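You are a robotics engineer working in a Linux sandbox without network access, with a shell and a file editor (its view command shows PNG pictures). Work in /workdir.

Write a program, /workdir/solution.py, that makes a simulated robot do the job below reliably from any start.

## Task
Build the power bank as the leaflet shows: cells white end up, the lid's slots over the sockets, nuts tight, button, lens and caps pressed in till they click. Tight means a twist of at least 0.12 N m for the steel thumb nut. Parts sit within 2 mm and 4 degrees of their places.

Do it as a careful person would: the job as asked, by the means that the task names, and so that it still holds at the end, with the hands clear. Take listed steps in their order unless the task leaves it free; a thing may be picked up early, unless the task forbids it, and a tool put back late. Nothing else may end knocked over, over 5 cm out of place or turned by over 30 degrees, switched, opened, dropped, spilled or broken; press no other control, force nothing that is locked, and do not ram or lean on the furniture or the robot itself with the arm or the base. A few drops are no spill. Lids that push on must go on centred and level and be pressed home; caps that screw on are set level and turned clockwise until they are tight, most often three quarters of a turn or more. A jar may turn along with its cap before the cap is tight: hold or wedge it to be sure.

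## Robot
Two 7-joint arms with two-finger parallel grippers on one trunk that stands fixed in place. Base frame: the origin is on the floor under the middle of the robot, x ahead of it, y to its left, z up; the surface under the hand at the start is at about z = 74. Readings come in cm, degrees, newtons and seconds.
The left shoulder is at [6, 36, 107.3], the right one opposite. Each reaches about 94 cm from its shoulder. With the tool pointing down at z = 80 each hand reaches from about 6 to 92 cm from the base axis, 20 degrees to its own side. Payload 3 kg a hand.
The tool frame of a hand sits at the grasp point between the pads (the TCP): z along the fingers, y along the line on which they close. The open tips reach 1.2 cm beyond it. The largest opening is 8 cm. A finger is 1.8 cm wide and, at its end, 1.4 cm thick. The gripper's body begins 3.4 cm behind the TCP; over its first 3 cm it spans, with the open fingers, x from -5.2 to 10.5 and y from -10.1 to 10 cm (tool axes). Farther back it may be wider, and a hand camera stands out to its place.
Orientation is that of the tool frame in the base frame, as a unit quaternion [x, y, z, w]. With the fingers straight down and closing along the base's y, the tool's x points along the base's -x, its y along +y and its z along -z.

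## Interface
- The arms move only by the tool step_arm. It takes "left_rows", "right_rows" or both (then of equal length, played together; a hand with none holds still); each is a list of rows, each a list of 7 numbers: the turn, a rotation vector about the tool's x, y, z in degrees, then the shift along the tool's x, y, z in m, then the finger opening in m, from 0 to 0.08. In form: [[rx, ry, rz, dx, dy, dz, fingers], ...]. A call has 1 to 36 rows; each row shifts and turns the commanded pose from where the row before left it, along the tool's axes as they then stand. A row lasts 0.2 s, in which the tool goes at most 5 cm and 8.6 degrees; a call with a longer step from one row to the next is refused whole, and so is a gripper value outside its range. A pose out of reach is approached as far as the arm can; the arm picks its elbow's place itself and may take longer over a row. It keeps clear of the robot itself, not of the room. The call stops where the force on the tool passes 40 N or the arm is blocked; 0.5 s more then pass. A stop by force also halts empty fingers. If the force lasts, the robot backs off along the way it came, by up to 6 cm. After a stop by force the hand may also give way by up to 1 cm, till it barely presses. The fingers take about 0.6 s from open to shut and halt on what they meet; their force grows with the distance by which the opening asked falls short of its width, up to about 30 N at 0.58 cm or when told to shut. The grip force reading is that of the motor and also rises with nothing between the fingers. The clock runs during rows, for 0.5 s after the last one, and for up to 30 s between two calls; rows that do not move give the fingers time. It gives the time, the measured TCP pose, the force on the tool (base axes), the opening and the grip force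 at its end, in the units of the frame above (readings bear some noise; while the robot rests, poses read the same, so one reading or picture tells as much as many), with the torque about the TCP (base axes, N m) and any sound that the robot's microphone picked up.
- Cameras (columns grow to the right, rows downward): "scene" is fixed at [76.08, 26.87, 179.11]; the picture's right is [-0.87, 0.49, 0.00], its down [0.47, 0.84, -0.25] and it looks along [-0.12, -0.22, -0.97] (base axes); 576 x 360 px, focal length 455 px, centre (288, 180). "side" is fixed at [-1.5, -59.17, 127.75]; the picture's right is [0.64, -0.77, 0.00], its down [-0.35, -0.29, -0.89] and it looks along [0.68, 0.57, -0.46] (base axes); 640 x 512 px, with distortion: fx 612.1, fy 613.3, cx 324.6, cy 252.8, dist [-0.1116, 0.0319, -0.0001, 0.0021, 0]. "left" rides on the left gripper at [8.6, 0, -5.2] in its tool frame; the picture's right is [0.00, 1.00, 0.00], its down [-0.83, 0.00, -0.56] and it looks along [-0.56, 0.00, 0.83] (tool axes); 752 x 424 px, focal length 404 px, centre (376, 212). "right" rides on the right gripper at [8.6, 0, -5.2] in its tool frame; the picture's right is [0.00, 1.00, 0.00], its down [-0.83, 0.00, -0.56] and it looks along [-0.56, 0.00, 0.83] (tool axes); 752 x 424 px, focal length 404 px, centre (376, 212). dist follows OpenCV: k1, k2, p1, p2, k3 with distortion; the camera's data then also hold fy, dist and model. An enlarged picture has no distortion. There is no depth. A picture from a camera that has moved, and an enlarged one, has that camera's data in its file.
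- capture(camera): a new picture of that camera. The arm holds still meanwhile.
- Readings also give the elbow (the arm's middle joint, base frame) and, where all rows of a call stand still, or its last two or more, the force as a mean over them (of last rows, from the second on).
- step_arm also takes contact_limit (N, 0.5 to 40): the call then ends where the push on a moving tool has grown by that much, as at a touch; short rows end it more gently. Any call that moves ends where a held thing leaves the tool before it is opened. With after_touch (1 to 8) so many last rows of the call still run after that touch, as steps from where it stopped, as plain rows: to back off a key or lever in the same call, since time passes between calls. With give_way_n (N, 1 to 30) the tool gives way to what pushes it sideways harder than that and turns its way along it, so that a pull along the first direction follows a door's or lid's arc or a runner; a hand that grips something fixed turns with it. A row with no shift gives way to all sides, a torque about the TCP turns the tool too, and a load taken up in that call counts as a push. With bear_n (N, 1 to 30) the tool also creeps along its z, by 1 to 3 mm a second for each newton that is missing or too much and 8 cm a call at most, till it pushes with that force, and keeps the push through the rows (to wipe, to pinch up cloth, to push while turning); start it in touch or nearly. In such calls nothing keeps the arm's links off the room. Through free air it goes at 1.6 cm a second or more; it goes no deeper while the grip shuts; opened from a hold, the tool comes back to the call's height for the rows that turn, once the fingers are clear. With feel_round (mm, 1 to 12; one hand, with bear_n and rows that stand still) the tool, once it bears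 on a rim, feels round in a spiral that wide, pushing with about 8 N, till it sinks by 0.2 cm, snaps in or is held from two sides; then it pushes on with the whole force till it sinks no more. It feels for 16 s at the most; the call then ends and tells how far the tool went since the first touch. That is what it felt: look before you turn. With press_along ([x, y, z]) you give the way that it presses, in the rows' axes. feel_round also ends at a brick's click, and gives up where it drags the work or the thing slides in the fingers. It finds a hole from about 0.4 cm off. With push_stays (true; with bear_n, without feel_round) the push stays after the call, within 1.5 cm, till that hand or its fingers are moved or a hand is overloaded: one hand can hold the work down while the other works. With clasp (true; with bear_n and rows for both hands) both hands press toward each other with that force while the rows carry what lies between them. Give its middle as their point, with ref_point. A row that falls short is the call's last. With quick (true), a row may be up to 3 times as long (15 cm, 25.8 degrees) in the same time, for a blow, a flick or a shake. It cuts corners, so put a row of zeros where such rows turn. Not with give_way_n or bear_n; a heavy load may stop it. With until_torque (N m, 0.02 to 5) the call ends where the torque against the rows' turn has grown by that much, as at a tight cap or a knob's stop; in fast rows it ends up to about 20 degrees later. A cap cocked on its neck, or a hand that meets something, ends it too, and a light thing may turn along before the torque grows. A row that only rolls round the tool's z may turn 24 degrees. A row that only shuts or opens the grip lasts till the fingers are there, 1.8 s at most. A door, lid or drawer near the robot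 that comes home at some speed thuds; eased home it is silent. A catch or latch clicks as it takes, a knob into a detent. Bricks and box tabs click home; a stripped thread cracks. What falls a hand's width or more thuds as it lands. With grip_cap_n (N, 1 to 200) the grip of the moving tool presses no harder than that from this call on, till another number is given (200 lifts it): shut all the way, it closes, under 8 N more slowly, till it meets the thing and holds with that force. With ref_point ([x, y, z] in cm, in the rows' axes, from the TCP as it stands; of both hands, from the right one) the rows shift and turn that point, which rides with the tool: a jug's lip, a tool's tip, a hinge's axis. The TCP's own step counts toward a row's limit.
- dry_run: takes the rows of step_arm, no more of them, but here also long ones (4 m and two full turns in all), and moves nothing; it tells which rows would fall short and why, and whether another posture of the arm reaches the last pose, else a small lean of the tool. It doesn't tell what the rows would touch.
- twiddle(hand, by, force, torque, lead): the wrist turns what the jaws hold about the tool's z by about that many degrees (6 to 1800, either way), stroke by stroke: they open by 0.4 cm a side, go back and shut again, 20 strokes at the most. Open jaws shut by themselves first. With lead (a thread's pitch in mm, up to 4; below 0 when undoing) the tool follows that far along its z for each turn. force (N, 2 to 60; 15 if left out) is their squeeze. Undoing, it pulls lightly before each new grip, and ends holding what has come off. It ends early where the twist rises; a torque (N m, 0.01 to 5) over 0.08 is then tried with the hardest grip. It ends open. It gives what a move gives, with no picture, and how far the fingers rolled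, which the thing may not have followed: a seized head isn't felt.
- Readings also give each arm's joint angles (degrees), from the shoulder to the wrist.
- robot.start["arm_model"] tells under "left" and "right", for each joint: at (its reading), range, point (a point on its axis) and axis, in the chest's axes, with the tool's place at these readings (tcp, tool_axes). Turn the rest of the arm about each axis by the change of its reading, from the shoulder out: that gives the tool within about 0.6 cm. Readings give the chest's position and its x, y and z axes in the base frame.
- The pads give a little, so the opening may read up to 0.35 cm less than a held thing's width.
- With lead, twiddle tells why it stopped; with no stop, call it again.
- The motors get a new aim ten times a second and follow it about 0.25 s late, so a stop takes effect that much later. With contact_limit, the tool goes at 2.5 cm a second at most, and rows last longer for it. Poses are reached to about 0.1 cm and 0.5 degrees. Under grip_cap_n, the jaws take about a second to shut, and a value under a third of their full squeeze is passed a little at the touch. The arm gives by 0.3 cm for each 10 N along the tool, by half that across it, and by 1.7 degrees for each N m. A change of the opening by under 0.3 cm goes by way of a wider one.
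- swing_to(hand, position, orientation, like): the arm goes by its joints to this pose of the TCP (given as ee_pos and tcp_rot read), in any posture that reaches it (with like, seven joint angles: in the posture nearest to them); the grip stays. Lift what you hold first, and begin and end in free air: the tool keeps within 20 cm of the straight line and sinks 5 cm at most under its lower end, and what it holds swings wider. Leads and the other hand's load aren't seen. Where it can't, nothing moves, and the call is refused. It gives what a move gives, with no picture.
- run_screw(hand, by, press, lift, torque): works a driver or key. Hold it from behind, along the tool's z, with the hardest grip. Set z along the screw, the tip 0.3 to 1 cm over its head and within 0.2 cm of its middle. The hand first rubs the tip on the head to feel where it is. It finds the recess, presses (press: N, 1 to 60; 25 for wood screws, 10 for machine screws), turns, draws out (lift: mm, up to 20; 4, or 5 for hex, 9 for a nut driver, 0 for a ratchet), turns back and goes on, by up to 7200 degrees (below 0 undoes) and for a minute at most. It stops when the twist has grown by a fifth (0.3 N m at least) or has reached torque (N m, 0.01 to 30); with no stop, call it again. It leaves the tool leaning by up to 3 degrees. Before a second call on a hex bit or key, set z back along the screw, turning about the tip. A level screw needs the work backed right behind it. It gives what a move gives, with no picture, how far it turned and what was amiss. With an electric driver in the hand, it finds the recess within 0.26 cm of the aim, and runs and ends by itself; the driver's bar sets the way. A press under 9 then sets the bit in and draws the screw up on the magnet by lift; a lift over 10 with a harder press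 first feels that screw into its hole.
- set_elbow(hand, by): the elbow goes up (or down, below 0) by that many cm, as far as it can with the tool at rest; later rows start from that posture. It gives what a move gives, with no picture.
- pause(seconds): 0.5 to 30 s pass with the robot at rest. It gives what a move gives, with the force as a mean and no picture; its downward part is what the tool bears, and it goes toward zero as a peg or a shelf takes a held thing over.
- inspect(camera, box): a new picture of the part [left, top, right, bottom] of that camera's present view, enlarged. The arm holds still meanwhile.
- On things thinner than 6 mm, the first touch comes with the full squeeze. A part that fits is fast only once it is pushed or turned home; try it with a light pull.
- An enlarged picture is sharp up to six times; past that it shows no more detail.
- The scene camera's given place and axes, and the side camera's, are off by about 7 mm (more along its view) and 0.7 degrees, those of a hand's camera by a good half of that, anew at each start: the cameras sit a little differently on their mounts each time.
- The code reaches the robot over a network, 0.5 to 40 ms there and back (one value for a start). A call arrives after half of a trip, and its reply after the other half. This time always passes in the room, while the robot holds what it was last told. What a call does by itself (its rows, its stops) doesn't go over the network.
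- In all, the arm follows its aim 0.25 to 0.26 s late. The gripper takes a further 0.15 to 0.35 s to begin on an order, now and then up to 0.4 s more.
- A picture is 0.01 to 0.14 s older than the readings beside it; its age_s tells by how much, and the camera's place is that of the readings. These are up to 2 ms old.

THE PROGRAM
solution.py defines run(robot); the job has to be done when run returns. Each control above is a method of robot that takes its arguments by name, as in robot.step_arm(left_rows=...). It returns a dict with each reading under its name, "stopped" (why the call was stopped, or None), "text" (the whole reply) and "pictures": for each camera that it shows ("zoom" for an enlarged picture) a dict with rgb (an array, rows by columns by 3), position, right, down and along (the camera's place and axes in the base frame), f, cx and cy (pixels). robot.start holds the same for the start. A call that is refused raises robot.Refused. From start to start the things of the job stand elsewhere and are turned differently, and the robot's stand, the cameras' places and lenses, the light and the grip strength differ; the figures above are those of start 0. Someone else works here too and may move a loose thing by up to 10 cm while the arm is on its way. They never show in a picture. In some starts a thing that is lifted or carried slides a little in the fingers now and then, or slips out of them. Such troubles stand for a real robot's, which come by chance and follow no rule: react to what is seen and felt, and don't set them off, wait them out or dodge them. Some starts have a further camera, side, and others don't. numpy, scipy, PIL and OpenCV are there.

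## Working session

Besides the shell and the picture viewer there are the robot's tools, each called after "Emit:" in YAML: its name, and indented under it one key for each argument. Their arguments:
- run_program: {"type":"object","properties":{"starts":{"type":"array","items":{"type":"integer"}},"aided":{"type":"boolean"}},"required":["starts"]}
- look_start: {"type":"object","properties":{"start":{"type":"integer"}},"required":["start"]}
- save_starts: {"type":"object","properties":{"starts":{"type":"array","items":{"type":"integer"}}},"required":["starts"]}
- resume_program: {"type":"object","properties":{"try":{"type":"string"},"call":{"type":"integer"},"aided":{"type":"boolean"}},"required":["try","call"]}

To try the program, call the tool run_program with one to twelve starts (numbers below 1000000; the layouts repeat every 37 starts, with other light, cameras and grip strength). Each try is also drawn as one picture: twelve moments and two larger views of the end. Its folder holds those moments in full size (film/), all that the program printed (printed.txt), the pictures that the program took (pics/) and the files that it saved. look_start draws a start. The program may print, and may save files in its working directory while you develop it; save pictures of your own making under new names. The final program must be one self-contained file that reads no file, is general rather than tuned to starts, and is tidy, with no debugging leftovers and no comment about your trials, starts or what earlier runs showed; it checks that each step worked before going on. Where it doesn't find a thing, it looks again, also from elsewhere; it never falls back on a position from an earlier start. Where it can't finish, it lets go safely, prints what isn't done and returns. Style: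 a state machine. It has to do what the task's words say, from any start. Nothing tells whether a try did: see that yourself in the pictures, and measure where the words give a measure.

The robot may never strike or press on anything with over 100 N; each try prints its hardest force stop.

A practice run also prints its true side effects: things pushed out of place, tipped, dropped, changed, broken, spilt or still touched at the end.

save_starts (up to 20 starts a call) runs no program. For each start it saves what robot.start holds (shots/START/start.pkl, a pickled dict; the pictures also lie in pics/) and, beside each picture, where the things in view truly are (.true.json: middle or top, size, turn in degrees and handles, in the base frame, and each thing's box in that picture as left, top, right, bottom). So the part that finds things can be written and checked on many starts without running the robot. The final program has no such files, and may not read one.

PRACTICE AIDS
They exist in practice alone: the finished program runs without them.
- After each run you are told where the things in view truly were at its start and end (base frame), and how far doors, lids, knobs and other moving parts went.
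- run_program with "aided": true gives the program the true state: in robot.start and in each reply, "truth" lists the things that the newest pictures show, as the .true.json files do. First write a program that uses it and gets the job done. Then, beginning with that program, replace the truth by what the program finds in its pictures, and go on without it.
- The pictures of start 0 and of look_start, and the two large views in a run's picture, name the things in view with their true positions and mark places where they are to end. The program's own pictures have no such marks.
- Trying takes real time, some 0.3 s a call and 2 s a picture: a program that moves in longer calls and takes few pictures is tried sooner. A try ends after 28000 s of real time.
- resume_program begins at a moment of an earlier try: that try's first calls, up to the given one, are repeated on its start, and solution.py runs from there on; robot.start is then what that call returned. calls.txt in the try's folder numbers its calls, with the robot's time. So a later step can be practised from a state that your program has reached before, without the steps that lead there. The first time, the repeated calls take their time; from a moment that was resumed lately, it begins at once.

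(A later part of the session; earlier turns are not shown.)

Emit:
run_program:
  starts: [246,247,248,249,250,251,252]
  aided: true

```text
start 246: the program ran to its end; ended at 371 s after 331 calls; force stops 0; side effects: pb button is still touched; picture: runs/039_start246/film.png
truly, at the start (base frame, cm): lithium cell middle [59.5, 22.0, 77.2], turned -22.0 degrees; lithium cell middle [48.3, 7.2, 77.2], turned 151.0 degrees; lithium cell middle [65.6, 10.8, 77.6], turned 4.0 degrees; lithium cell middle [59.0, 7.6, 77.2], turned -170.0 degrees; lithium cell middle [69.3, 25.5, 77.2], turned -122.0 degrees; lithium cell middle [70.4, 15.2, 77.6], turned 145.0 degrees; lithium cell middle [75.3, 7.1, 77.2], turned 32.0 degrees; lithium cell middle [88.2, -10.9, 77.2], turned 160.0 degrees; upright charging board middle [81.2, -27.0, 77.4], turned -90.0 degrees; contact bar middle [92.1, -39.7, 74.4], turned 148.0 degrees; contact bar middle [49.4, -38.0, 74.4], turned -169.0 degrees; socket board middle [72.5, -27.0, 76.7], turned -90.0 degrees; aluminium sleeve middle [83.8, 9.9, 77.9], turned 156.0 degrees; power bank lid middle [79.5, -41.0, 76.5], turned -90.0 degrees; steel thumb nut middle [65.4, -32.6, 76.0], turned -141.0 degrees; steel thumb nut middle [49.3, -27.0, 74.6], turned 112.0 degrees
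truly, at the end (base frame, cm): lithium cell middle [59.5, 22.0, 77.2], turned -22.0 degrees; lithium cell middle [48.3, 7.2, 77.2], turned 151.0 degrees; lithium cell middle [65.6, 10.8, 77.6], turned 4.0 degrees; lithium cell middle [59.0, 7.6, 77.2], turned -170.0 degrees; lithium cell middle [69.3, 25.5, 77.2], turned -122.0 degrees; lithium cell middle [70.4, 15.2, 77.6], turned 145.0 degrees; lithium cell middle [75.3, 7.1, 77.2], turned 32.0 degrees; lithium cell middle [88.2, -10.9, 77.2], turned 160.0 degrees; upright charging board middle [81.2, -27.0, 77.4], turned -90.0 degrees; contact bar middle [92.1, -39.7, 74.4], turned 148.0 degrees; contact bar middle [49.4, -38.0, 74.4], turned -169.0 degrees; socket board middle [72.5, -27.0, 76.7], turned -90.0 degrees; aluminium sleeve middle [74.0, -10.0, 79.0], turned 90.0 degrees; power bank lid middle [73.9, -10.0, 83.2], turned -90.0 degrees; steel thumb nut middle [65.4, -32.6, 76.0], turned -141.0 degrees; steel thumb nut middle [49.3, -27.0, 74.6], turned 112.0 degrees
Stopped because no button is to be seen. Not put in: 1 x button, 1 x lens, 2 x cap.
371s calls 331 cpu 64 MB 367; #204 the right hand was stopped on its way: stopped (right hand): the held thing; #279 no button is to be seen; #327 no button is to be seen

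start 247: the program ran to its end; ended at 666 s after 489 calls; force stops 0; side effects: none; picture: runs/039_start247/film.png
truly, at the start (base frame, cm): lithium cell middle [54.2, 28.7, 77.2], turned -107.0 degrees; lithium cell middle [49.4, 13.2, 77.6], turned -44.0 degrees; lithium cell middle [49.3, 8.8, 77.6], turned 3.0 degrees; lithium cell middle [62.2, 1.4, 77.2], turned -99.0 degrees; lithium cell middle [62.0, 31.0, 77.2], turned 126.0 degrees; lithium cell middle [54.2, 13.2, 77.6], turned 144.0 degrees; lithium cell middle [68.1, 16.8, 77.2], turned 43.0 degrees; lithium cell middle [78.4, -7.5, 77.2], turned 179.0 degrees; upright charging board middle [76.2, -22.0, 77.4], turned -90.0 degrees; contact bar middle [52.7, -6.3, 74.4], turned 82.0 degrees; contact bar middle [60.7, -55.2, 74.4], turned -16.0 degrees; socket board middle [67.5, -22.0, 76.7], turned -90.0 degrees; aluminium sleeve middle [75.5, 12.7, 77.9], turned 98.0 degrees; power bank lid middle [74.5, -36.0, 76.5], turned -90.0 degrees; steel thumb nut middle [62.0, -6.4, 74.6], turned -98.0 degrees; steel thumb nut middle [64.1, -49.0, 74.6], turned -41.0 degrees
truly, at the end (base frame, cm): lithium cell middle [54.2, 28.7, 77.2], turned -107.0 degrees; lithium cell middle [49.4, 13.2, 77.6], turned -44.0 degrees; lithium cell middle [49.3, 8.8, 77.6], turned 3.0 degrees; lithium cell middle [62.2, 1.4, 77.2], turned -99.0 degrees; lithium cell middle [62.0, 31.0, 77.2], turned 126.0 degrees; lithium cell middle [54.2, 13.2, 77.6], turned 144.0 degrees; lithium cell middle [68.1, 16.8, 77.2], turned 43.0 degrees; lithium cell middle [78.4, -7.5, 77.2], turned 179.0 degrees; upright charging board middle [76.2, -22.0, 77.4], turned -90.0 degrees; contact bar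 middle [52.7, -6.3, 74.4], turned 82.0 degrees; contact bar middle [60.7, -55.2, 74.4], turned -16.0 degrees; socket board middle [67.5, -22.0, 76.7], turned -90.0 degrees; aluminium sleeve middle [69.1, -5.0, 79.0], turned 90.0 degrees; power bank lid middle [69.0, -5.0, 83.2], turned -90.0 degrees; steel thumb nut middle [62.0, -6.4, 74.6], turned -98.0 degrees; steel thumb nut middle [64.1, -49.0, 74.6], turned -41.0 degrees
The power bank is built.
666s calls 489 cpu 100 MB 367; #146 the sleeve is not where it was seen; #485 there is no way to get the cap to its place; #485 there is no way to get the cap to its place

start 248: the program ran to its end; ended at 581 s after 395 calls; force stops 0; side effects: none; picture: runs/039_start248/film.png
truly, at the start (base frame, cm): lithium cell middle [44.3, 17.3, 77.2], turned -80.0 degrees; lithium cell middle [48.1, 12.1, 77.2], turned -143.0 degrees; lithium cell middle [62.8, 19.7, 77.6], turned -2.0 degrees; lithium cell middle [54.4, 6.0, 77.2], turned -166.0 degrees; lithium cell middle [60.4, 34.3, 77.2], turned 16.0 degrees; lithium cell middle [68.0, 23.6, 77.6], turned 139.0 degrees; lithium cell middle [67.5, 19.2, 77.6], turned -174.0 degrees; lithium cell middle [58.1, -3.4, 77.2], turned 93.0 degrees; upright charging board middle [76.2, -22.0, 77.4], turned -90.0 degrees; contact bar middle [45.5, -30.8, 74.4], turned -144.0 degrees; contact bar middle [57.7, -19.5, 75.8], turned 117.0 degrees; socket board middle [67.5, -22.0, 76.7], turned -90.0 degrees; aluminium sleeve middle [78.5, 25.1, 77.9], turned -75.0 degrees; power bank lid middle [74.5, -36.0, 76.5], turned -90.0 degrees; steel thumb nut middle [63.1, -35.3, 76.0], turned 11.0 degrees; steel thumb nut middle [78.4, -5.8, 74.6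], turned 148.0 degrees
truly, at the end (base frame, cm): lithium cell middle [44.3, 17.3, 77.2], turned -80.0 degrees; lithium cell middle [48.1, 12.1, 77.2], turned -143.0 degrees; lithium cell middle [62.8, 19.7, 77.6], turned -2.0 degrees; lithium cell middle [54.4, 6.0, 77.2], turned -166.0 degrees; lithium cell middle [60.4, 34.3, 77.2], turned 16.0 degrees; lithium cell middle [68.0, 23.6, 77.6], turned 139.0 degrees; lithium cell middle [67.5, 19.2, 77.6], turned -174.0 degrees; lithium cell middle [58.1, -3.4, 77.2], turned 93.0 degrees; upright charging board middle [76.2, -22.0, 77.4], turned -90.0 degrees; contact bar middle [45.5, -30.8, 74.4], turned -144.0 degrees; contact bar middle [57.7, -19.5, 75.8], turned 117.0 degrees; socket board middle [67.5, -22.0, 76.7], turned -90.0 degrees; aluminium sleeve middle [69.0, -5.1, 79.0], turned -90.0 degrees; power bank lid middle [69.1, -5.0, 83.2], turned -90.0 degrees; steel thumb nut middle [63.1, -35.3, 76.0], turned 11.0 degrees; steel thumb nut middle [41.1, -2.0, 74.6], turned 104.0 degrees
The power bank is built.
581s calls 395 cpu 60 MB 367

start 249: the program ran to its end; ended at 544 s after 417 calls; force stops 0; side effects: none; picture: runs/039_start249/film.png
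truly, at the start (base frame, cm): lithium cell middle [61.4, 32.1, 77.2], turned -60.0 degrees; lithium cell middle [43.8, 10.2, 77.2], turned -136.0 degrees; lithium cell middle [54.0, 8.5, 77.2], turned -148.0 degrees; lithium cell middle [60.6, 11.4, 77.6], turned 51.0 degrees; lithium cell middle [70.7, 25.7, 77.2], turned 9.0 degrees; lithium cell middle [65.4, 20.2, 77.6], turned 145.0 degrees; lithium cell middle [76.2, 13.3, 77.2], turned 106.0 degrees; lithium cell middle [79.4, 8.9, 77.2], turned 130.0 degrees; upright charging board middle [76.2, -22.0, 77.4], turned -90.0 degrees; contact bar middle [54.2, -4.3, 74.4], turned -82.0 degrees; contact bar middle [48.6, -28.5, 74.4], turned 172.0 degrees; socket board middle [67.5, -22.0, 76.7], turned -90.0 degrees; aluminium sleeve middle [78.0, 31.1, 77.9], turned -84.0 degrees; power bank lid middle [74.5, -36.0, 76.5], turned -90.0 degrees; steel thumb nut middle [72.9, -28.8, 76.0], turned -78.0 degrees; steel thumb nut middle [79.7, -47.4, 74.6], turned -122.0 degrees
truly, at the end (base frame, cm): lithium cell middle [61.4, 32.1, 77.2], turned -60.0 degrees; lithium cell middle [43.8, 10.2, 77.2], turned -136.0 degrees; lithium cell middle [54.0, 8.5, 77.2], turned -148.0 degrees; lithium cell middle [60.6, 11.4, 77.6], turned 51.0 degrees; lithium cell middle [70.7, 25.7, 77.2], turned 9.0 degrees; lithium cell middle [65.4, 20.2, 77.6], turned 145.0 degrees; lithium cell middle [76.2, 13.3, 77.2], turned 106.0 degrees; lithium cell middle [79.4, 8.9, 77.2], turned 130.0 degrees; upright charging board middle [76.2, -22.0, 77.4], turned -90.0 degrees; contact bar middle [54.2, -4.3, 74.4], turned -82.0 degrees; contact bar middle [48.6, -28.5, 74.4], turned 172.0 degrees; socket board middle [67.5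, -22.0, 76.7], turned -90.0 degrees; aluminium sleeve middle [69.0, -5.0, 79.0], turned -90.0 degrees; power bank lid middle [69.1, -4.9, 83.2], turned -90.0 degrees; steel thumb nut middle [72.9, -28.8, 76.0], turned -78.0 degrees; steel thumb nut middle [79.7, -47.4, 74.6], turned -122.0 degrees
The power bank is built.
544s calls 417 cpu 64 MB 360

start 250: the program ran to its end; ended at 719 s after 599 calls; force stops 0; side effects: none; picture: runs/039_start250/film.png
truly, at the start (base frame, cm): lithium cell middle [62.1, 23.0, 77.2], turned -171.0 degrees; lithium cell middle [46.1, 15.6, 77.6], turned -13.0 degrees; lithium cell middle [48.3, 11.7, 77.6], turned 34.0 degrees; lithium cell middle [51.2, -6.3, 77.2], turned 117.0 degrees; lithium cell middle [72.5, 23.8, 77.2], turned -7.0 degrees; lithium cell middle [50.3, 18.0, 77.6], turned 175.0 degrees; lithium cell middle [52.5, 14.1, 77.6], turned -138.0 degrees; lithium cell middle [57.7, -3.0, 77.2], turned 12.0 degrees; upright charging board middle [79.7, -22.1, 77.4], turned -88.0 degrees; contact bar middle [40.5, -29.6, 74.4], turned -105.0 degrees; contact bar middle [79.9, -7.5, 74.4], turned -64.0 degrees; socket board middle [71.1, -22.4, 76.7], turned -88.0 degrees; aluminium sleeve middle [70.6, 12.1, 77.9], turned 111.0 degrees; power bank lid middle [78.5, -36.2, 76.5], turned -88.0 degrees; steel thumb nut middle [61.6, 4.8, 74.6], turned -32.0 degrees; steel thumb nut middle [62.2, -8.4, 74.6], turned 30.0 degrees
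truly, at the end (base frame, cm): lithium cell middle [70.6, -1.9, 78.3], turned -156.0 degrees; lithium cell middle [46.2, 15.6, 77.6], turned -13.0 degrees; lithium cell middle [67.4, -1.9, 78.3], turned -41.0 degrees; lithium cell middle [54.2, -8.3, 74.9], turned 58.0 degrees; lithium cell middle [70.7, -4.0, 78.3], turned -36.0 degrees; lithium cell middle [50.3, 18.0, 77.6], turned 175.0 degrees; lithium cell middle [70.7, -8.2, 78.3], turned 161.0 degrees; lithium cell middle [53.6, -1.7, 74.9], turned 74.0 degrees; upright charging board middle [68.9, -5.0, 78.1], turned -90.0 degrees; contact bar middle [70.7, -5.0, 81.4], turned -90.0 degrees; contact bar middle [79.9, -7.5, 74.4], turned -64.0 degrees; socket board middle [71.1, -22.4, 76.7], turned -88.0 degrees; aluminium sleeve middle [70.6, 12.1, 77.9], turned 111.0 degrees; power bank lid middle [78.5, -36.2, 76.5], turned -88.0 degrees; steel thumb nut middle [61.6, 4.8, 74.6], turned -32.0 degrees; steel thumb nut middle [62.2, -8.4, 74.6], turned 30.0 degrees
Stopped because there is no way to get the contact bar to its place. Not put in: 1 x contact bar, 1 x socket board.
719s calls 599 cpu 106 MB 429; #175 the cell didn't come along: stopped in row 2 (left hand): the held thing le; #263 the cell didn't come along: stopped in row 2 (right hand): the held thing l; #509 there is no way to get the contact bar to its place; #547 there is no way to get the contact bar to its place; #595 there is no way to get the contact bar to its place

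start 251: the program ran to its end; ended at 594 s after 498 calls; force stops 0; side effects: none; picture: runs/039_start251/film.png
truly, at the start (base frame, cm): lithium cell middle [46.6, 36.6, 77.2], turned 89.0 degrees; lithium cell middle [66.2, 28.5, 77.6], turned -52.0 degrees; lithium cell middle [65.5, 24.1, 77.6], turned -5.0 degrees; lithium cell middle [59.1, 17.7, 77.2], turned 138.0 degrees; lithium cell middle [59.4, 38.8, 77.2], turned 72.0 degrees; lithium cell middle [71.0, 27.7, 77.6], turned 136.0 degrees; lithium cell middle [70.3, 23.4, 77.6], turned -177.0 degrees; lithium cell middle [57.5, 1.6, 77.2], turned -111.0 degrees; upright charging board middle [76.2, -12.0, 77.4], turned -90.0 degrees; contact bar middle [46.5, -14.5, 74.4], turned 170.0 degrees; contact bar middle [59.0, -13.7, 75.8], turned 45.0 degrees; socket board middle [67.5, -12.0, 76.7], turned -90.0 degrees; aluminium sleeve middle [91.6, 30.9, 77.9], turned 157.0 degrees; power bank lid middle [74.5, -26.0, 76.5], turned -90.0 degrees; steel thumb nut middle [61.9, 4.0, 74.6], turned -132.0 degrees; steel thumb nut middle [46.0, -37.8, 74.6], turned 68.0 degrees
truly, at the end (base frame, cm): lithium cell middle [70.7, 8.2, 78.3], turned 93.0 degrees; lithium cell middle [66.2, 28.5, 77.6], turned -52.0 degrees; lithium cell middle [65.5, 24.1, 77.6], turned -5.0 degrees; lithium cell middle [67.4, 8.1, 78.3], turned -169.0 degrees; lithium cell middle [70.7, 6.0, 78.3], turned 28.0 degrees; lithium cell middle [71.0, 27.7, 77.6], turned 136.0 degrees; lithium cell middle [70.3, 23.4, 77.6], turned -177.0 degrees; lithium cell middle [70.7, 1.8, 78.3], turned -171.0 degrees; upright charging board middle [69.1, 4.9, 78.1], turned -90.0 degrees; contact bar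 middle [67.6, 4.8, 79.3], turned -98.0 degrees; contact bar middle [70.7, 5.0, 81.4], turned 90.0 degrees; socket board middle [67.5, -12.0, 76.7], turned -90.0 degrees; aluminium sleeve middle [91.6, 30.9, 77.9], turned 157.0 degrees; power bank lid middle [74.5, -26.0, 76.5], turned -90.0 degrees; steel thumb nut middle [61.9, 4.0, 74.6], turned -132.0 degrees; steel thumb nut middle [46.0, -37.8, 74.6], turned 68.0 degrees
Stopped because no contact bar is to be seen. Not put in: 1 x contact bar, 1 x socket board.
594s calls 498 cpu 72 MB 376; #455 no contact bar is to be seen; #492 no contact bar is to be seen

start 252: the program ran to its end; ended at 607 s after 500 calls; force stops 0; side effects: none; picture: runs/039_start252/film.png
truly, at the start (base frame, cm): lithium cell middle [67.9, 45.6, 77.2], turned 110.0 degrees; lithium cell middle [60.6, 30.2, 77.6], turned -43.0 degrees; lithium cell middle [60.6, 25.8, 77.6], turned 4.0 degrees; lithium cell middle [53.0, 11.8, 77.2], turned -12.0 degrees; lithium cell middle [76.5, 31.7, 77.2], turned 88.0 degrees; lithium cell middle [65.4, 30.2, 77.6], turned 145.0 degrees; lithium cell middle [65.4, 25.8, 77.6], turned -168.0 degrees; lithium cell middle [64.2, 14.3, 77.2], turned -138.0 degrees; upright charging board middle [76.2, -12.0, 77.4], turned -90.0 degrees; contact bar middle [57.3, -16.6, 75.8], turned -156.0 degrees; contact bar middle [89.5, -18.9, 74.4], turned -130.0 degrees; socket board middle [67.5, -12.0, 76.7], turned -90.0 degrees; aluminium sleeve middle [79.7, 16.6, 77.9], turned -99.0 degrees; power bank lid middle [74.5, -26.0, 76.5], turned -90.0 degrees; steel thumb nut middle [60.1, -1.5, 74.6], turned -113.0 degrees; steel thumb nut middle [52.4, 3.0, 74.6], turned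 -126.0 degrees
truly, at the end (base frame, cm): lithium cell middle [70.6, 6.0, 78.3], turned 50.0 degrees; lithium cell middle [60.6, 30.2, 77.6], turned -43.0 degrees; lithium cell middle [60.6, 25.8, 77.6], turned 4.0 degrees; lithium cell middle [70.6, 8.2, 78.3], turned 33.0 degrees; lithium cell middle [70.7, 1.8, 78.3], turned 133.0 degrees; lithium cell middle [65.4, 30.2, 77.6], turned 145.0 degrees; lithium cell middle [65.4, 25.8, 77.6], turned -168.0 degrees; lithium cell middle [67.3, 8.2, 78.3], turned -63.0 degrees; upright charging board middle [69.1, 5.0, 78.1], turned -90.0 degrees; contact bar middle [70.6, 5.0, 81.4], turned -90.0 degrees; contact bar middle [67.3, 5.0, 79.5], turned -88.0 degrees; socket board middle [67.5, -12.0, 76.7], turned -90.0 degrees; aluminium sleeve middle [79.7, 16.6, 77.9], turned -99.0 degrees; power bank lid middle [74.5, -26.0, 76.5], turned -90.0 degrees; steel thumb nut middle [60.1, -1.5, 74.6], turned -113.0 degrees; steel thumb nut middle [52.4, 3.0, 74.6], turned -126.0 degrees
Stopped because no contact bar is to be seen. Not put in: 1 x contact bar, 1 x socket board.
607s calls 500 cpu 77 MB 380; #496 no contact bar is to be seen
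```

```bash
cd /workdir; for s in 246 247 248 249 250 251 252; do echo "--- $s"; grep -n "SETBACK\|SLID\|REFUSED\|dry \|stock\|fell short" runs/039_start$s/log.txt | cut -c1-420; done
```

```text
--- 246
21:== #72 63s cpu5 take_stock sleeve(12)
22:  stock lid+z@79.5,-41.0:0.88 char+z@80.9,-27.0:0.76 cell+z@65.6,10.8:0.75 cell+z@70.4,15.2:0.75 sock+z@72.5,-27.0:0.60 slee+z@83.8,9.9:0.64 cont+z@92.0,-39.7:0.90 cont+z@49.4,-38.1:0.88 cell+z@59.6,22.0:0.86 cell+z@88.1,-10.8:0.78 cell+z@69.3,25.5:0.77 cell+z@48.3,7.1:0.72 cell+z@58.9,7.5:0.66 cell+z@75.3,7.1:0.52 cap+z@60.1,-51.1:0.97 cap+z@65.4,-8.3:0.95 nut+z@49.3,-27.1:0.69 nut+z@65.4,-32.7:0.65 butt-z@57.2,-
164:!! SETBACK the right hand was stopped on its way: stopped (right hand): the held thing left the tool; the commanded pose is now the measured one
172:== #240 295s cpu54 take_stock button(16)
173:  stock cell+z@59.6,22.0:0.89 cell+z@88.1,-10.8:0.88 cell+z@69.3,25.5:0.86 cell+z@48.3,7.1:0.85 cell+z@58.9,7.5:0.83 cell+z@70.4,15.2:0.82 cont+z@92.1,-39.7:0.78 cell+z@75.3,7.1:0.73 cap+z@60.0,-51.0:0.72 cell+z@65.6,10.8:0.72 cont+z@49.4,-38.0:0.71 char+z@80.9,-27.0:0.64 cap+z@65.4,-8.3:0.64 nut+z@49.3,-27.0:0.56 sock+z@72.5,-27.0:0.44 lens-z@71.0,-51.4:0.40 nut+z@65.4,-32.6:0.35 missing ['button']
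183:== #279 320s cpu57 take_stock button(16)
184:  stock cap+z@60.0,-51.0:0.99 cell+z@69.3,25.5:0.96 cap+z@65.4,-8.3:0.95 cell+z@59.6,22.0:0.91 cont+z@49.4,-38.0:0.89 cell+z@88.1,-10.8:0.86 cell+z@70.4,15.2:0.86 cell+z@58.9,7.5:0.85 cell+z@75.3,7.1:0.84 cell+z@48.3,7.1:0.84 cell+z@65.6,10.8:0.81 cont+z@92.1,-39.7:0.79 sock+z@72.5,-27.0:0.73 char+z@80.9,-27.0:0.71 lens-z@71.0,-51.4:0.65 nut+z@65.4,-32.6:0.64 nut+z@49.3,-27.0:0.62 missing ['button']
186:!! SETBACK no button is to be seen
196:== #318 347s cpu60 take_stock button(16)
197:  stock cap+z@60.0,-51.0:0.96 cont+z@49.4,-38.0:0.95 cell+z@69.3,25.5:0.93 cell+z@48.3,7.1:0.88 cell+z@59.6,22.0:0.86 cell+z@75.3,7.1:0.85 cell+z@88.1,-10.8:0.85 cell+z@58.9,7.5:0.84 cont+z@92.1,-39.7:0.83 cell+z@70.4,15.2:0.82 cell+z@65.6,10.8:0.80 char+z@80.9,-27.0:0.69 cap+z@65.4,-8.3:0.66 nut+z@65.4,-32.6:0.64 lens-z@71.0,-51.4:0.58 sock+z@72.5,-27.0:0.58 nut+z@49.2,-27.0:0.59 missing ['button']
206:!! SETBACK no button is to be seen
--- 247
21:== #72 62s cpu6 take_stock sleeve(12)
22:  stock lid+z@74.5,-36.0:0.94 cell+z@49.5,13.2:0.84 cell+z@54.3,13.1:0.79 cell+z@49.4,8.8:0.74 char+z@76.0,-22.0:0.61 sock+z@67.5,-22.0:0.57 slee+z@75.5,12.7:0.65 cell+z@54.2,28.7:0.93 cont+z@60.7,-55.1:0.88 cell+z@62.0,31.0:0.77 cell+z@68.1,16.7:0.74 cell+z@62.2,1.4:0.71 cont+z@52.7,-6.3:0.67 cell+z@78.4,-7.5:0.62 cap+z@81.8,-17.7:0.71 cap+z@81.7,-23.1:0.68 butt-z@79.9,-0.7:0.64 lens-z@57.7,-43.8:0.61 nut+y@96.1,
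88:!! SETBACK the sleeve is not where it was seen
98:== #184 214s cpu56 take_stock sleeve(12)
99:  stock cap+z@81.8,-17.7:0.96 cell+z@62.2,1.4:0.93 cap+z@81.7,-23.1:0.90 cell+z@62.0,31.0:0.89 cell+z@54.2,28.7:0.89 cell+z@54.3,13.1:0.88 cell+z@78.4,-7.5:0.87 cell+z@68.1,16.7:0.86 lid+z@74.5,-36.0:0.85 cell+z@49.4,8.8:0.84 cont+z@60.7,-55.2:0.83 cell+z@49.5,13.2:0.80 cont+z@52.7,-6.3:0.79 char+z@76.0,-22.0:0.79 sock+z@67.5,-22.0:0.70 butt-z@79.9,-0.7:0.68 nut+z@64.1,-49.0:0.63 lens-z@57.7,-43.8:0.60 nut+z@62.0,
295:  as thought 0.41 SLID
352:== #433 563s cpu78 take_stock cap(18)
353:  stock cell+z@62.0,31.0:0.96 cell+z@54.2,28.7:0.96 cont+z@52.7,-6.3:0.95 cell+z@78.4,-7.5:0.89 cell+z@68.1,16.7:0.88 cell+z@49.4,8.8:0.86 cell+z@62.2,1.4:0.80 cap+z@81.8,-17.7:0.79 cell+z@49.5,13.2:0.75 char+z@76.0,-22.0:0.73 cell+z@54.3,13.1:0.73 cont+z@60.7,-55.2:0.65 sock+z@67.5,-22.0:0.65 nut+z@62.0,-6.4:0.59 nut+z@64.1,-49.0:0.52 cap-z@81.6,-25.4:0.78 missing []
404:!! SETBACK there is no way to get the cap to its place
408:!! SETBACK there is no way to get the cap to its place
--- 248
21:== #72 62s cpu6 take_stock sleeve(12)
22:  stock lid+z@74.5,-36.0:0.96 cell+z@62.8,19.6:0.85 cell+z@68.0,23.6:0.79 cell+z@67.5,19.2:0.78 char+z@76.0,-22.0:0.74 sock+z@67.5,-22.0:0.72 slee+z@78.5,25.1:0.68 cell+z@44.2,17.3:0.92 cell+z@60.4,34.3:0.89 cont+z@57.7,-19.5:0.86 cont+z@45.5,-30.8:0.85 cell+z@48.1,12.1:0.84 cell+z@58.1,-3.5:0.81 cell+z@54.4,6.0:0.80 cap+z@61.3,-8.6:0.96 cap+z@73.7,-45.8:0.96 butt-z@86.3,-21.8:0.71 nut+y@96.5,-49.9:0.65 nut+z@63.1
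--- 249
21:== #72 61s cpu6 take_stock sleeve(12)
22:  stock lid+z@74.5,-36.0:0.95 cell+z@65.4,20.2:0.89 cell+z@60.6,11.4:0.87 char+z@76.0,-22.0:0.80 sock+z@67.5,-22.0:0.68 slee+z@78.0,31.1:0.73 cont+z@48.7,-28.5:0.95 cell+z@61.5,32.1:0.92 cell+z@79.4,8.9:0.88 cont+z@54.2,-4.3:0.85 cell+z@54.0,8.5:0.84 cell+z@70.7,25.8:0.83 cell+z@43.8,10.2:0.81 cap+z@62.4,-46.4:0.91 cap+z@41.4,-27.0:0.90 lens-z@50.9,-35.6:0.71 nut+z@72.9,-28.8:0.69 butt-z@61.5,-12.4:0.68 nut+y@95.5
91:== #182 211s cpu54 take_stock sleeve(12)
92:  stock cell+z@43.8,10.2:0.95 cell+z@79.4,8.9:0.94 cell+z@54.0,8.5:0.92 cap+z@62.4,-46.4:0.90 cont+z@54.2,-4.3:0.84 lid+z@74.5,-36.0:0.83 cont+z@48.6,-28.5:0.83 cap+z@41.4,-27.1:0.82 cell+z@61.5,32.1:0.82 cell+z@65.4,20.2:0.81 cell+z@60.6,11.4:0.79 cell+z@70.7,25.8:0.77 char+z@76.0,-22.0:0.76 sock+z@67.5,-22.0:0.75 nut+z@72.9,-28.8:0.66 butt-z@61.5,-12.4:0.63 lens-z@50.8,-35.7:0.57 nut+z@79.7,-47.4:0.55 slee+z@78.
--- 250
23:== #74 63s cpu6 take_stock cell(0)
24:  stock lid+z@78.5,-36.2:0.91 cell+z@46.1,15.6:0.83 cell+z@52.5,14.2:0.81 cell+z@50.3,18.0:0.81 cell+z@48.3,11.8:0.79 char+z@79.5,-22.2:0.70 sock+z@71.0,-22.5:0.70 slee+z@70.5,12.1:0.62 cont+z@40.5,-29.7:0.88 cell+z@62.1,23.0:0.88 cell+z@51.1,-6.4:0.85 cell+z@72.5,23.8:0.84 cell+z@57.6,-3.1:0.83 cont+z@79.8,-7.5:0.68 cap+z@80.9,-47.8:0.93 cap+z@49.3,-20.3:0.76 butt-z@58.3,-11.4:0.60 nut+z@62.2,-8.5:0.60 lens-z@46.
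113:!! SETBACK the cell didn't come along: stopped in row 2 (left hand): the held thing left the tool; the commanded pose is now the measured one
123:== #213 256s cpu63 take_stock cell(0)
124:  stock cap+z@49.5,-20.2:0.97 cap+z@80.8,-47.8:0.93 cell+z@62.1,23.0:0.89 cell+z@57.6,-3.1:0.89 cell+z@46.1,15.6:0.85 cell+z@72.5,23.8:0.83 char+z@79.5,-22.2:0.82 cell+z@50.3,18.0:0.82 cont+z@79.9,-7.5:0.82 lid+z@78.5,-36.2:0.79 cont+z@40.5,-29.6:0.75 cell+z@48.3,11.8:0.74 butt-z@58.4,-11.4:0.73 cell+z@52.5,14.2:0.73 lens-z@47.0,-21.2:0.71 slee+z@70.5,12.1:0.68 sock+z@71.0,-22.5:0.68 nut+z@62.3,-8.4:0.57 cell+y@5
182:!! SETBACK the cell didn't come along: stopped in row 2 (right hand): the held thing left the tool; the commanded pose is now the measured one
192:== #301 354s cpu75 take_stock cell(1)
193:  stock cap+z@49.5,-20.2:0.89 cell+z@52.5,14.2:0.81 cell+z@72.5,23.8:0.80 lid+z@78.5,-36.2:0.75 cell+z@50.3,18.0:0.74 cont+z@40.5,-29.6:0.72 cont+z@79.9,-7.5:0.72 lens-z@47.0,-21.2:0.69 sock+z@71.0,-22.5:0.68 char+z@79.5,-22.2:0.67 cap+z@80.8,-47.8:0.65 cell+z@46.1,15.6:0.61 nut+z@61.6,4.8:0.60 nut+z@62.3,-8.4:0.59 cell+z@48.3,11.8:0.58 slee+z@70.5,12.1:0.47 butt-z@58.2,-11.4:0.67 cell+y@54.1,-8.4:0.61 cell+y@53.
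330:  as thought 0.46 SLID
346:  as thought 0.55 SLID
441:!! SETBACK there is no way to get the contact bar to its place
451:== #547 666s cpu94 take_stock contact bar(10)
452:  stock cap+z@80.8,-47.8:0.92 cell+z@50.3,18.0:0.83 cell+z@46.1,15.6:0.81 lid+z@78.5,-36.2:0.78 cap+z@49.5,-20.2:0.74 sock+z@71.0,-22.5:0.67 cont+z@79.9,-7.5:0.64 butt-z@58.4,-11.4:0.61 cell+y@53.5,-1.7:0.57 cell+y@54.2,-8.3:0.57 nut+z@62.3,-8.4:0.55 slee+z@70.5,12.1:0.54 nut+z@61.6,4.8:0.52 lens-z@47.0,-21.2:0.51 missing []
456:!! SETBACK there is no way to get the contact bar to its place
466:== #586 693s cpu98 take_stock contact bar(10)
467:  stock cap+z@49.5,-20.2:0.98 cont+z@79.9,-7.5:0.80 butt-z@58.4,-11.4:0.75 lens-z@47.0,-21.2:0.70 cell+z@50.3,18.0:0.70 cell+z@46.1,15.6:0.65 cap+z@80.8,-47.8:0.65 nut+z@61.6,4.8:0.61 cell+y@53.5,-1.7:0.59 cell+y@54.2,-8.3:0.58 nut+z@62.3,-8.4:0.57 slee+z@70.5,12.1:0.54 sock+z@71.0,-22.5:0.50 lid+z@78.8,-36.5:0.40 missing []
478:!! SETBACK there is no way to get the contact bar to its place
--- 251
21:== #72 61s cpu6 take_stock cell(0)
22:  stock cell+z@65.5,24.1:0.88 lid+z@74.5,-26.0:0.87 cell+z@71.0,27.7:0.86 cell+z@70.3,23.4:0.85 cell+z@66.2,28.4:0.85 char+z@76.0,-12.0:0.69 sock+z@67.5,-12.0:0.68 slee+z@91.6,30.9:0.72 cell+z@46.6,36.6:0.93 cell+z@59.4,38.8:0.89 cell+z@57.5,1.6:0.87 cont+z@59.0,-13.7:0.86 cell+z@59.1,17.7:0.85 cont+z@46.5,-14.5:0.83 cap+z@72.6,-39.2:0.98 cap+z@79.4,8.1:0.86 lens-z@51.0,-26.5:0.74 butt-z@66.7,-37.7:0.73 nut+z@61.9
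211:  as thought 0.73 SLID
225:  as thought 0.71 SLID
371:== #407 516s cpu58 take_stock contact bar(10)
372:  stock cap+z@72.6,-39.3:0.96 cap+z@45.0,-7.0:0.94 lid+z@74.5,-26.0:0.92 cell+z@66.2,28.4:0.79 cell+z@70.3,23.4:0.79 cell+z@71.0,27.7:0.76 cell+z@65.5,24.1:0.76 nut+z@46.0,-37.8:0.75 butt-z@66.7,-37.7:0.75 nut+z@61.9,4.0:0.74 lens-z@51.0,-26.5:0.70 slee+z@91.6,30.9:0.69 sock+z@67.5,-12.0:0.68 missing ['contact bar']
382:== #446 543s cpu63 take_stock contact bar(10)
383:  stock cell+z@70.3,23.4:0.94 cap+z@45.0,-7.0:0.93 cell+z@71.0,27.7:0.92 cap+z@72.6,-39.3:0.92 cell+z@65.5,24.1:0.89 cell+z@66.2,28.4:0.87 lens-z@51.0,-26.5:0.76 butt-z@66.7,-37.7:0.76 slee+z@91.6,30.9:0.70 lid+z@74.5,-26.0:0.69 nut+z@46.0,-37.8:0.68 nut+z@61.9,4.0:0.63 sock+z@67.5,-12.0:0.54 cont+z@67.7,4.5:0.28 missing []
392:!! SETBACK no contact bar is to be seen
401:== #492 581s cpu70 take_stock contact bar(10)
402:  stock cap+z@45.0,-7.0:0.96 cell+z@70.3,23.4:0.91 lid+z@74.5,-26.0:0.90 cell+z@71.0,27.7:0.90 cap+z@72.6,-39.3:0.89 cell+z@66.2,28.4:0.89 cell+z@65.5,24.1:0.88 slee+z@91.6,30.9:0.78 sock+z@67.5,-12.0:0.75 butt-z@66.7,-37.7:0.74 lens-z@51.0,-26.5:0.69 nut+z@46.0,-37.8:0.69 nut+z@61.9,4.0:0.67 missing ['contact bar']
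404:!! SETBACK no contact bar is to be seen
--- 252
21:== #72 61s cpu6 take_stock cell(0)
22:  stock cell+z@65.4,25.8:0.88 cell+z@60.6,25.8:0.87 cell+z@60.6,30.2:0.86 cell+z@65.4,30.2:0.85 lid+z@74.5,-26.1:0.82 char+z@76.0,-12.0:0.76 sock+z@67.5,-12.0:0.66 slee+z@79.7,16.6:0.55 cell+z@76.5,31.7:0.95 cont+z@89.5,-18.9:0.92 cont+z@57.3,-16.6:0.90 cell+z@67.9,45.6:0.90 cell+z@64.2,14.3:0.89 cell+z@53.0,11.8:0.85 cap+z@48.3,-27.5:0.95 cap+z@48.8,-21.6:0.94 butt-z@53.1,-23.1:0.76 lens-z@54.4,0.3:0.67 nut+z@52.
156:  as thought 0.68 SLID
353:== #390 478s cpu61 take_stock contact bar(10)
354:  stock cap+z@48.8,-21.6:0.99 cap+z@48.3,-27.5:0.95 cell+z@60.6,25.8:0.90 lid+z@74.5,-26.1:0.84 cell+z@60.6,30.2:0.82 cell+z@65.4,25.8:0.81 cell+z@65.4,30.2:0.77 butt-z@53.1,-23.1:0.72 lens-z@54.4,0.4:0.67 sock+z@67.5,-12.0:0.67 nut+z@52.4,2.9:0.66 nut+z@60.1,-1.5:0.63 slee+z@79.7,16.6:0.56 cont+z@60.0,1.1:0.85 missing []
431:== #487 578s cpu68 take_stock contact bar(10)
432:  stock cap+z@48.3,-27.5:0.97 cell+z@65.4,25.8:0.95 lid+z@74.5,-26.1:0.90 cell+z@65.4,30.2:0.89 cell+z@60.6,25.8:0.89 cap+z@48.8,-21.6:0.87 cell+z@60.6,30.2:0.87 slee+z@79.7,16.6:0.67 sock+z@67.5,-12.0:0.67 butt-z@53.1,-23.1:0.65 nut+z@52.4,2.9:0.65 lens-z@54.4,0.4:0.62 nut+z@60.1,-1.5:0.59 cont+y~6@67.8,4.6:0.58 missing []
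441:!! SETBACK no contact bar is to be seen
```

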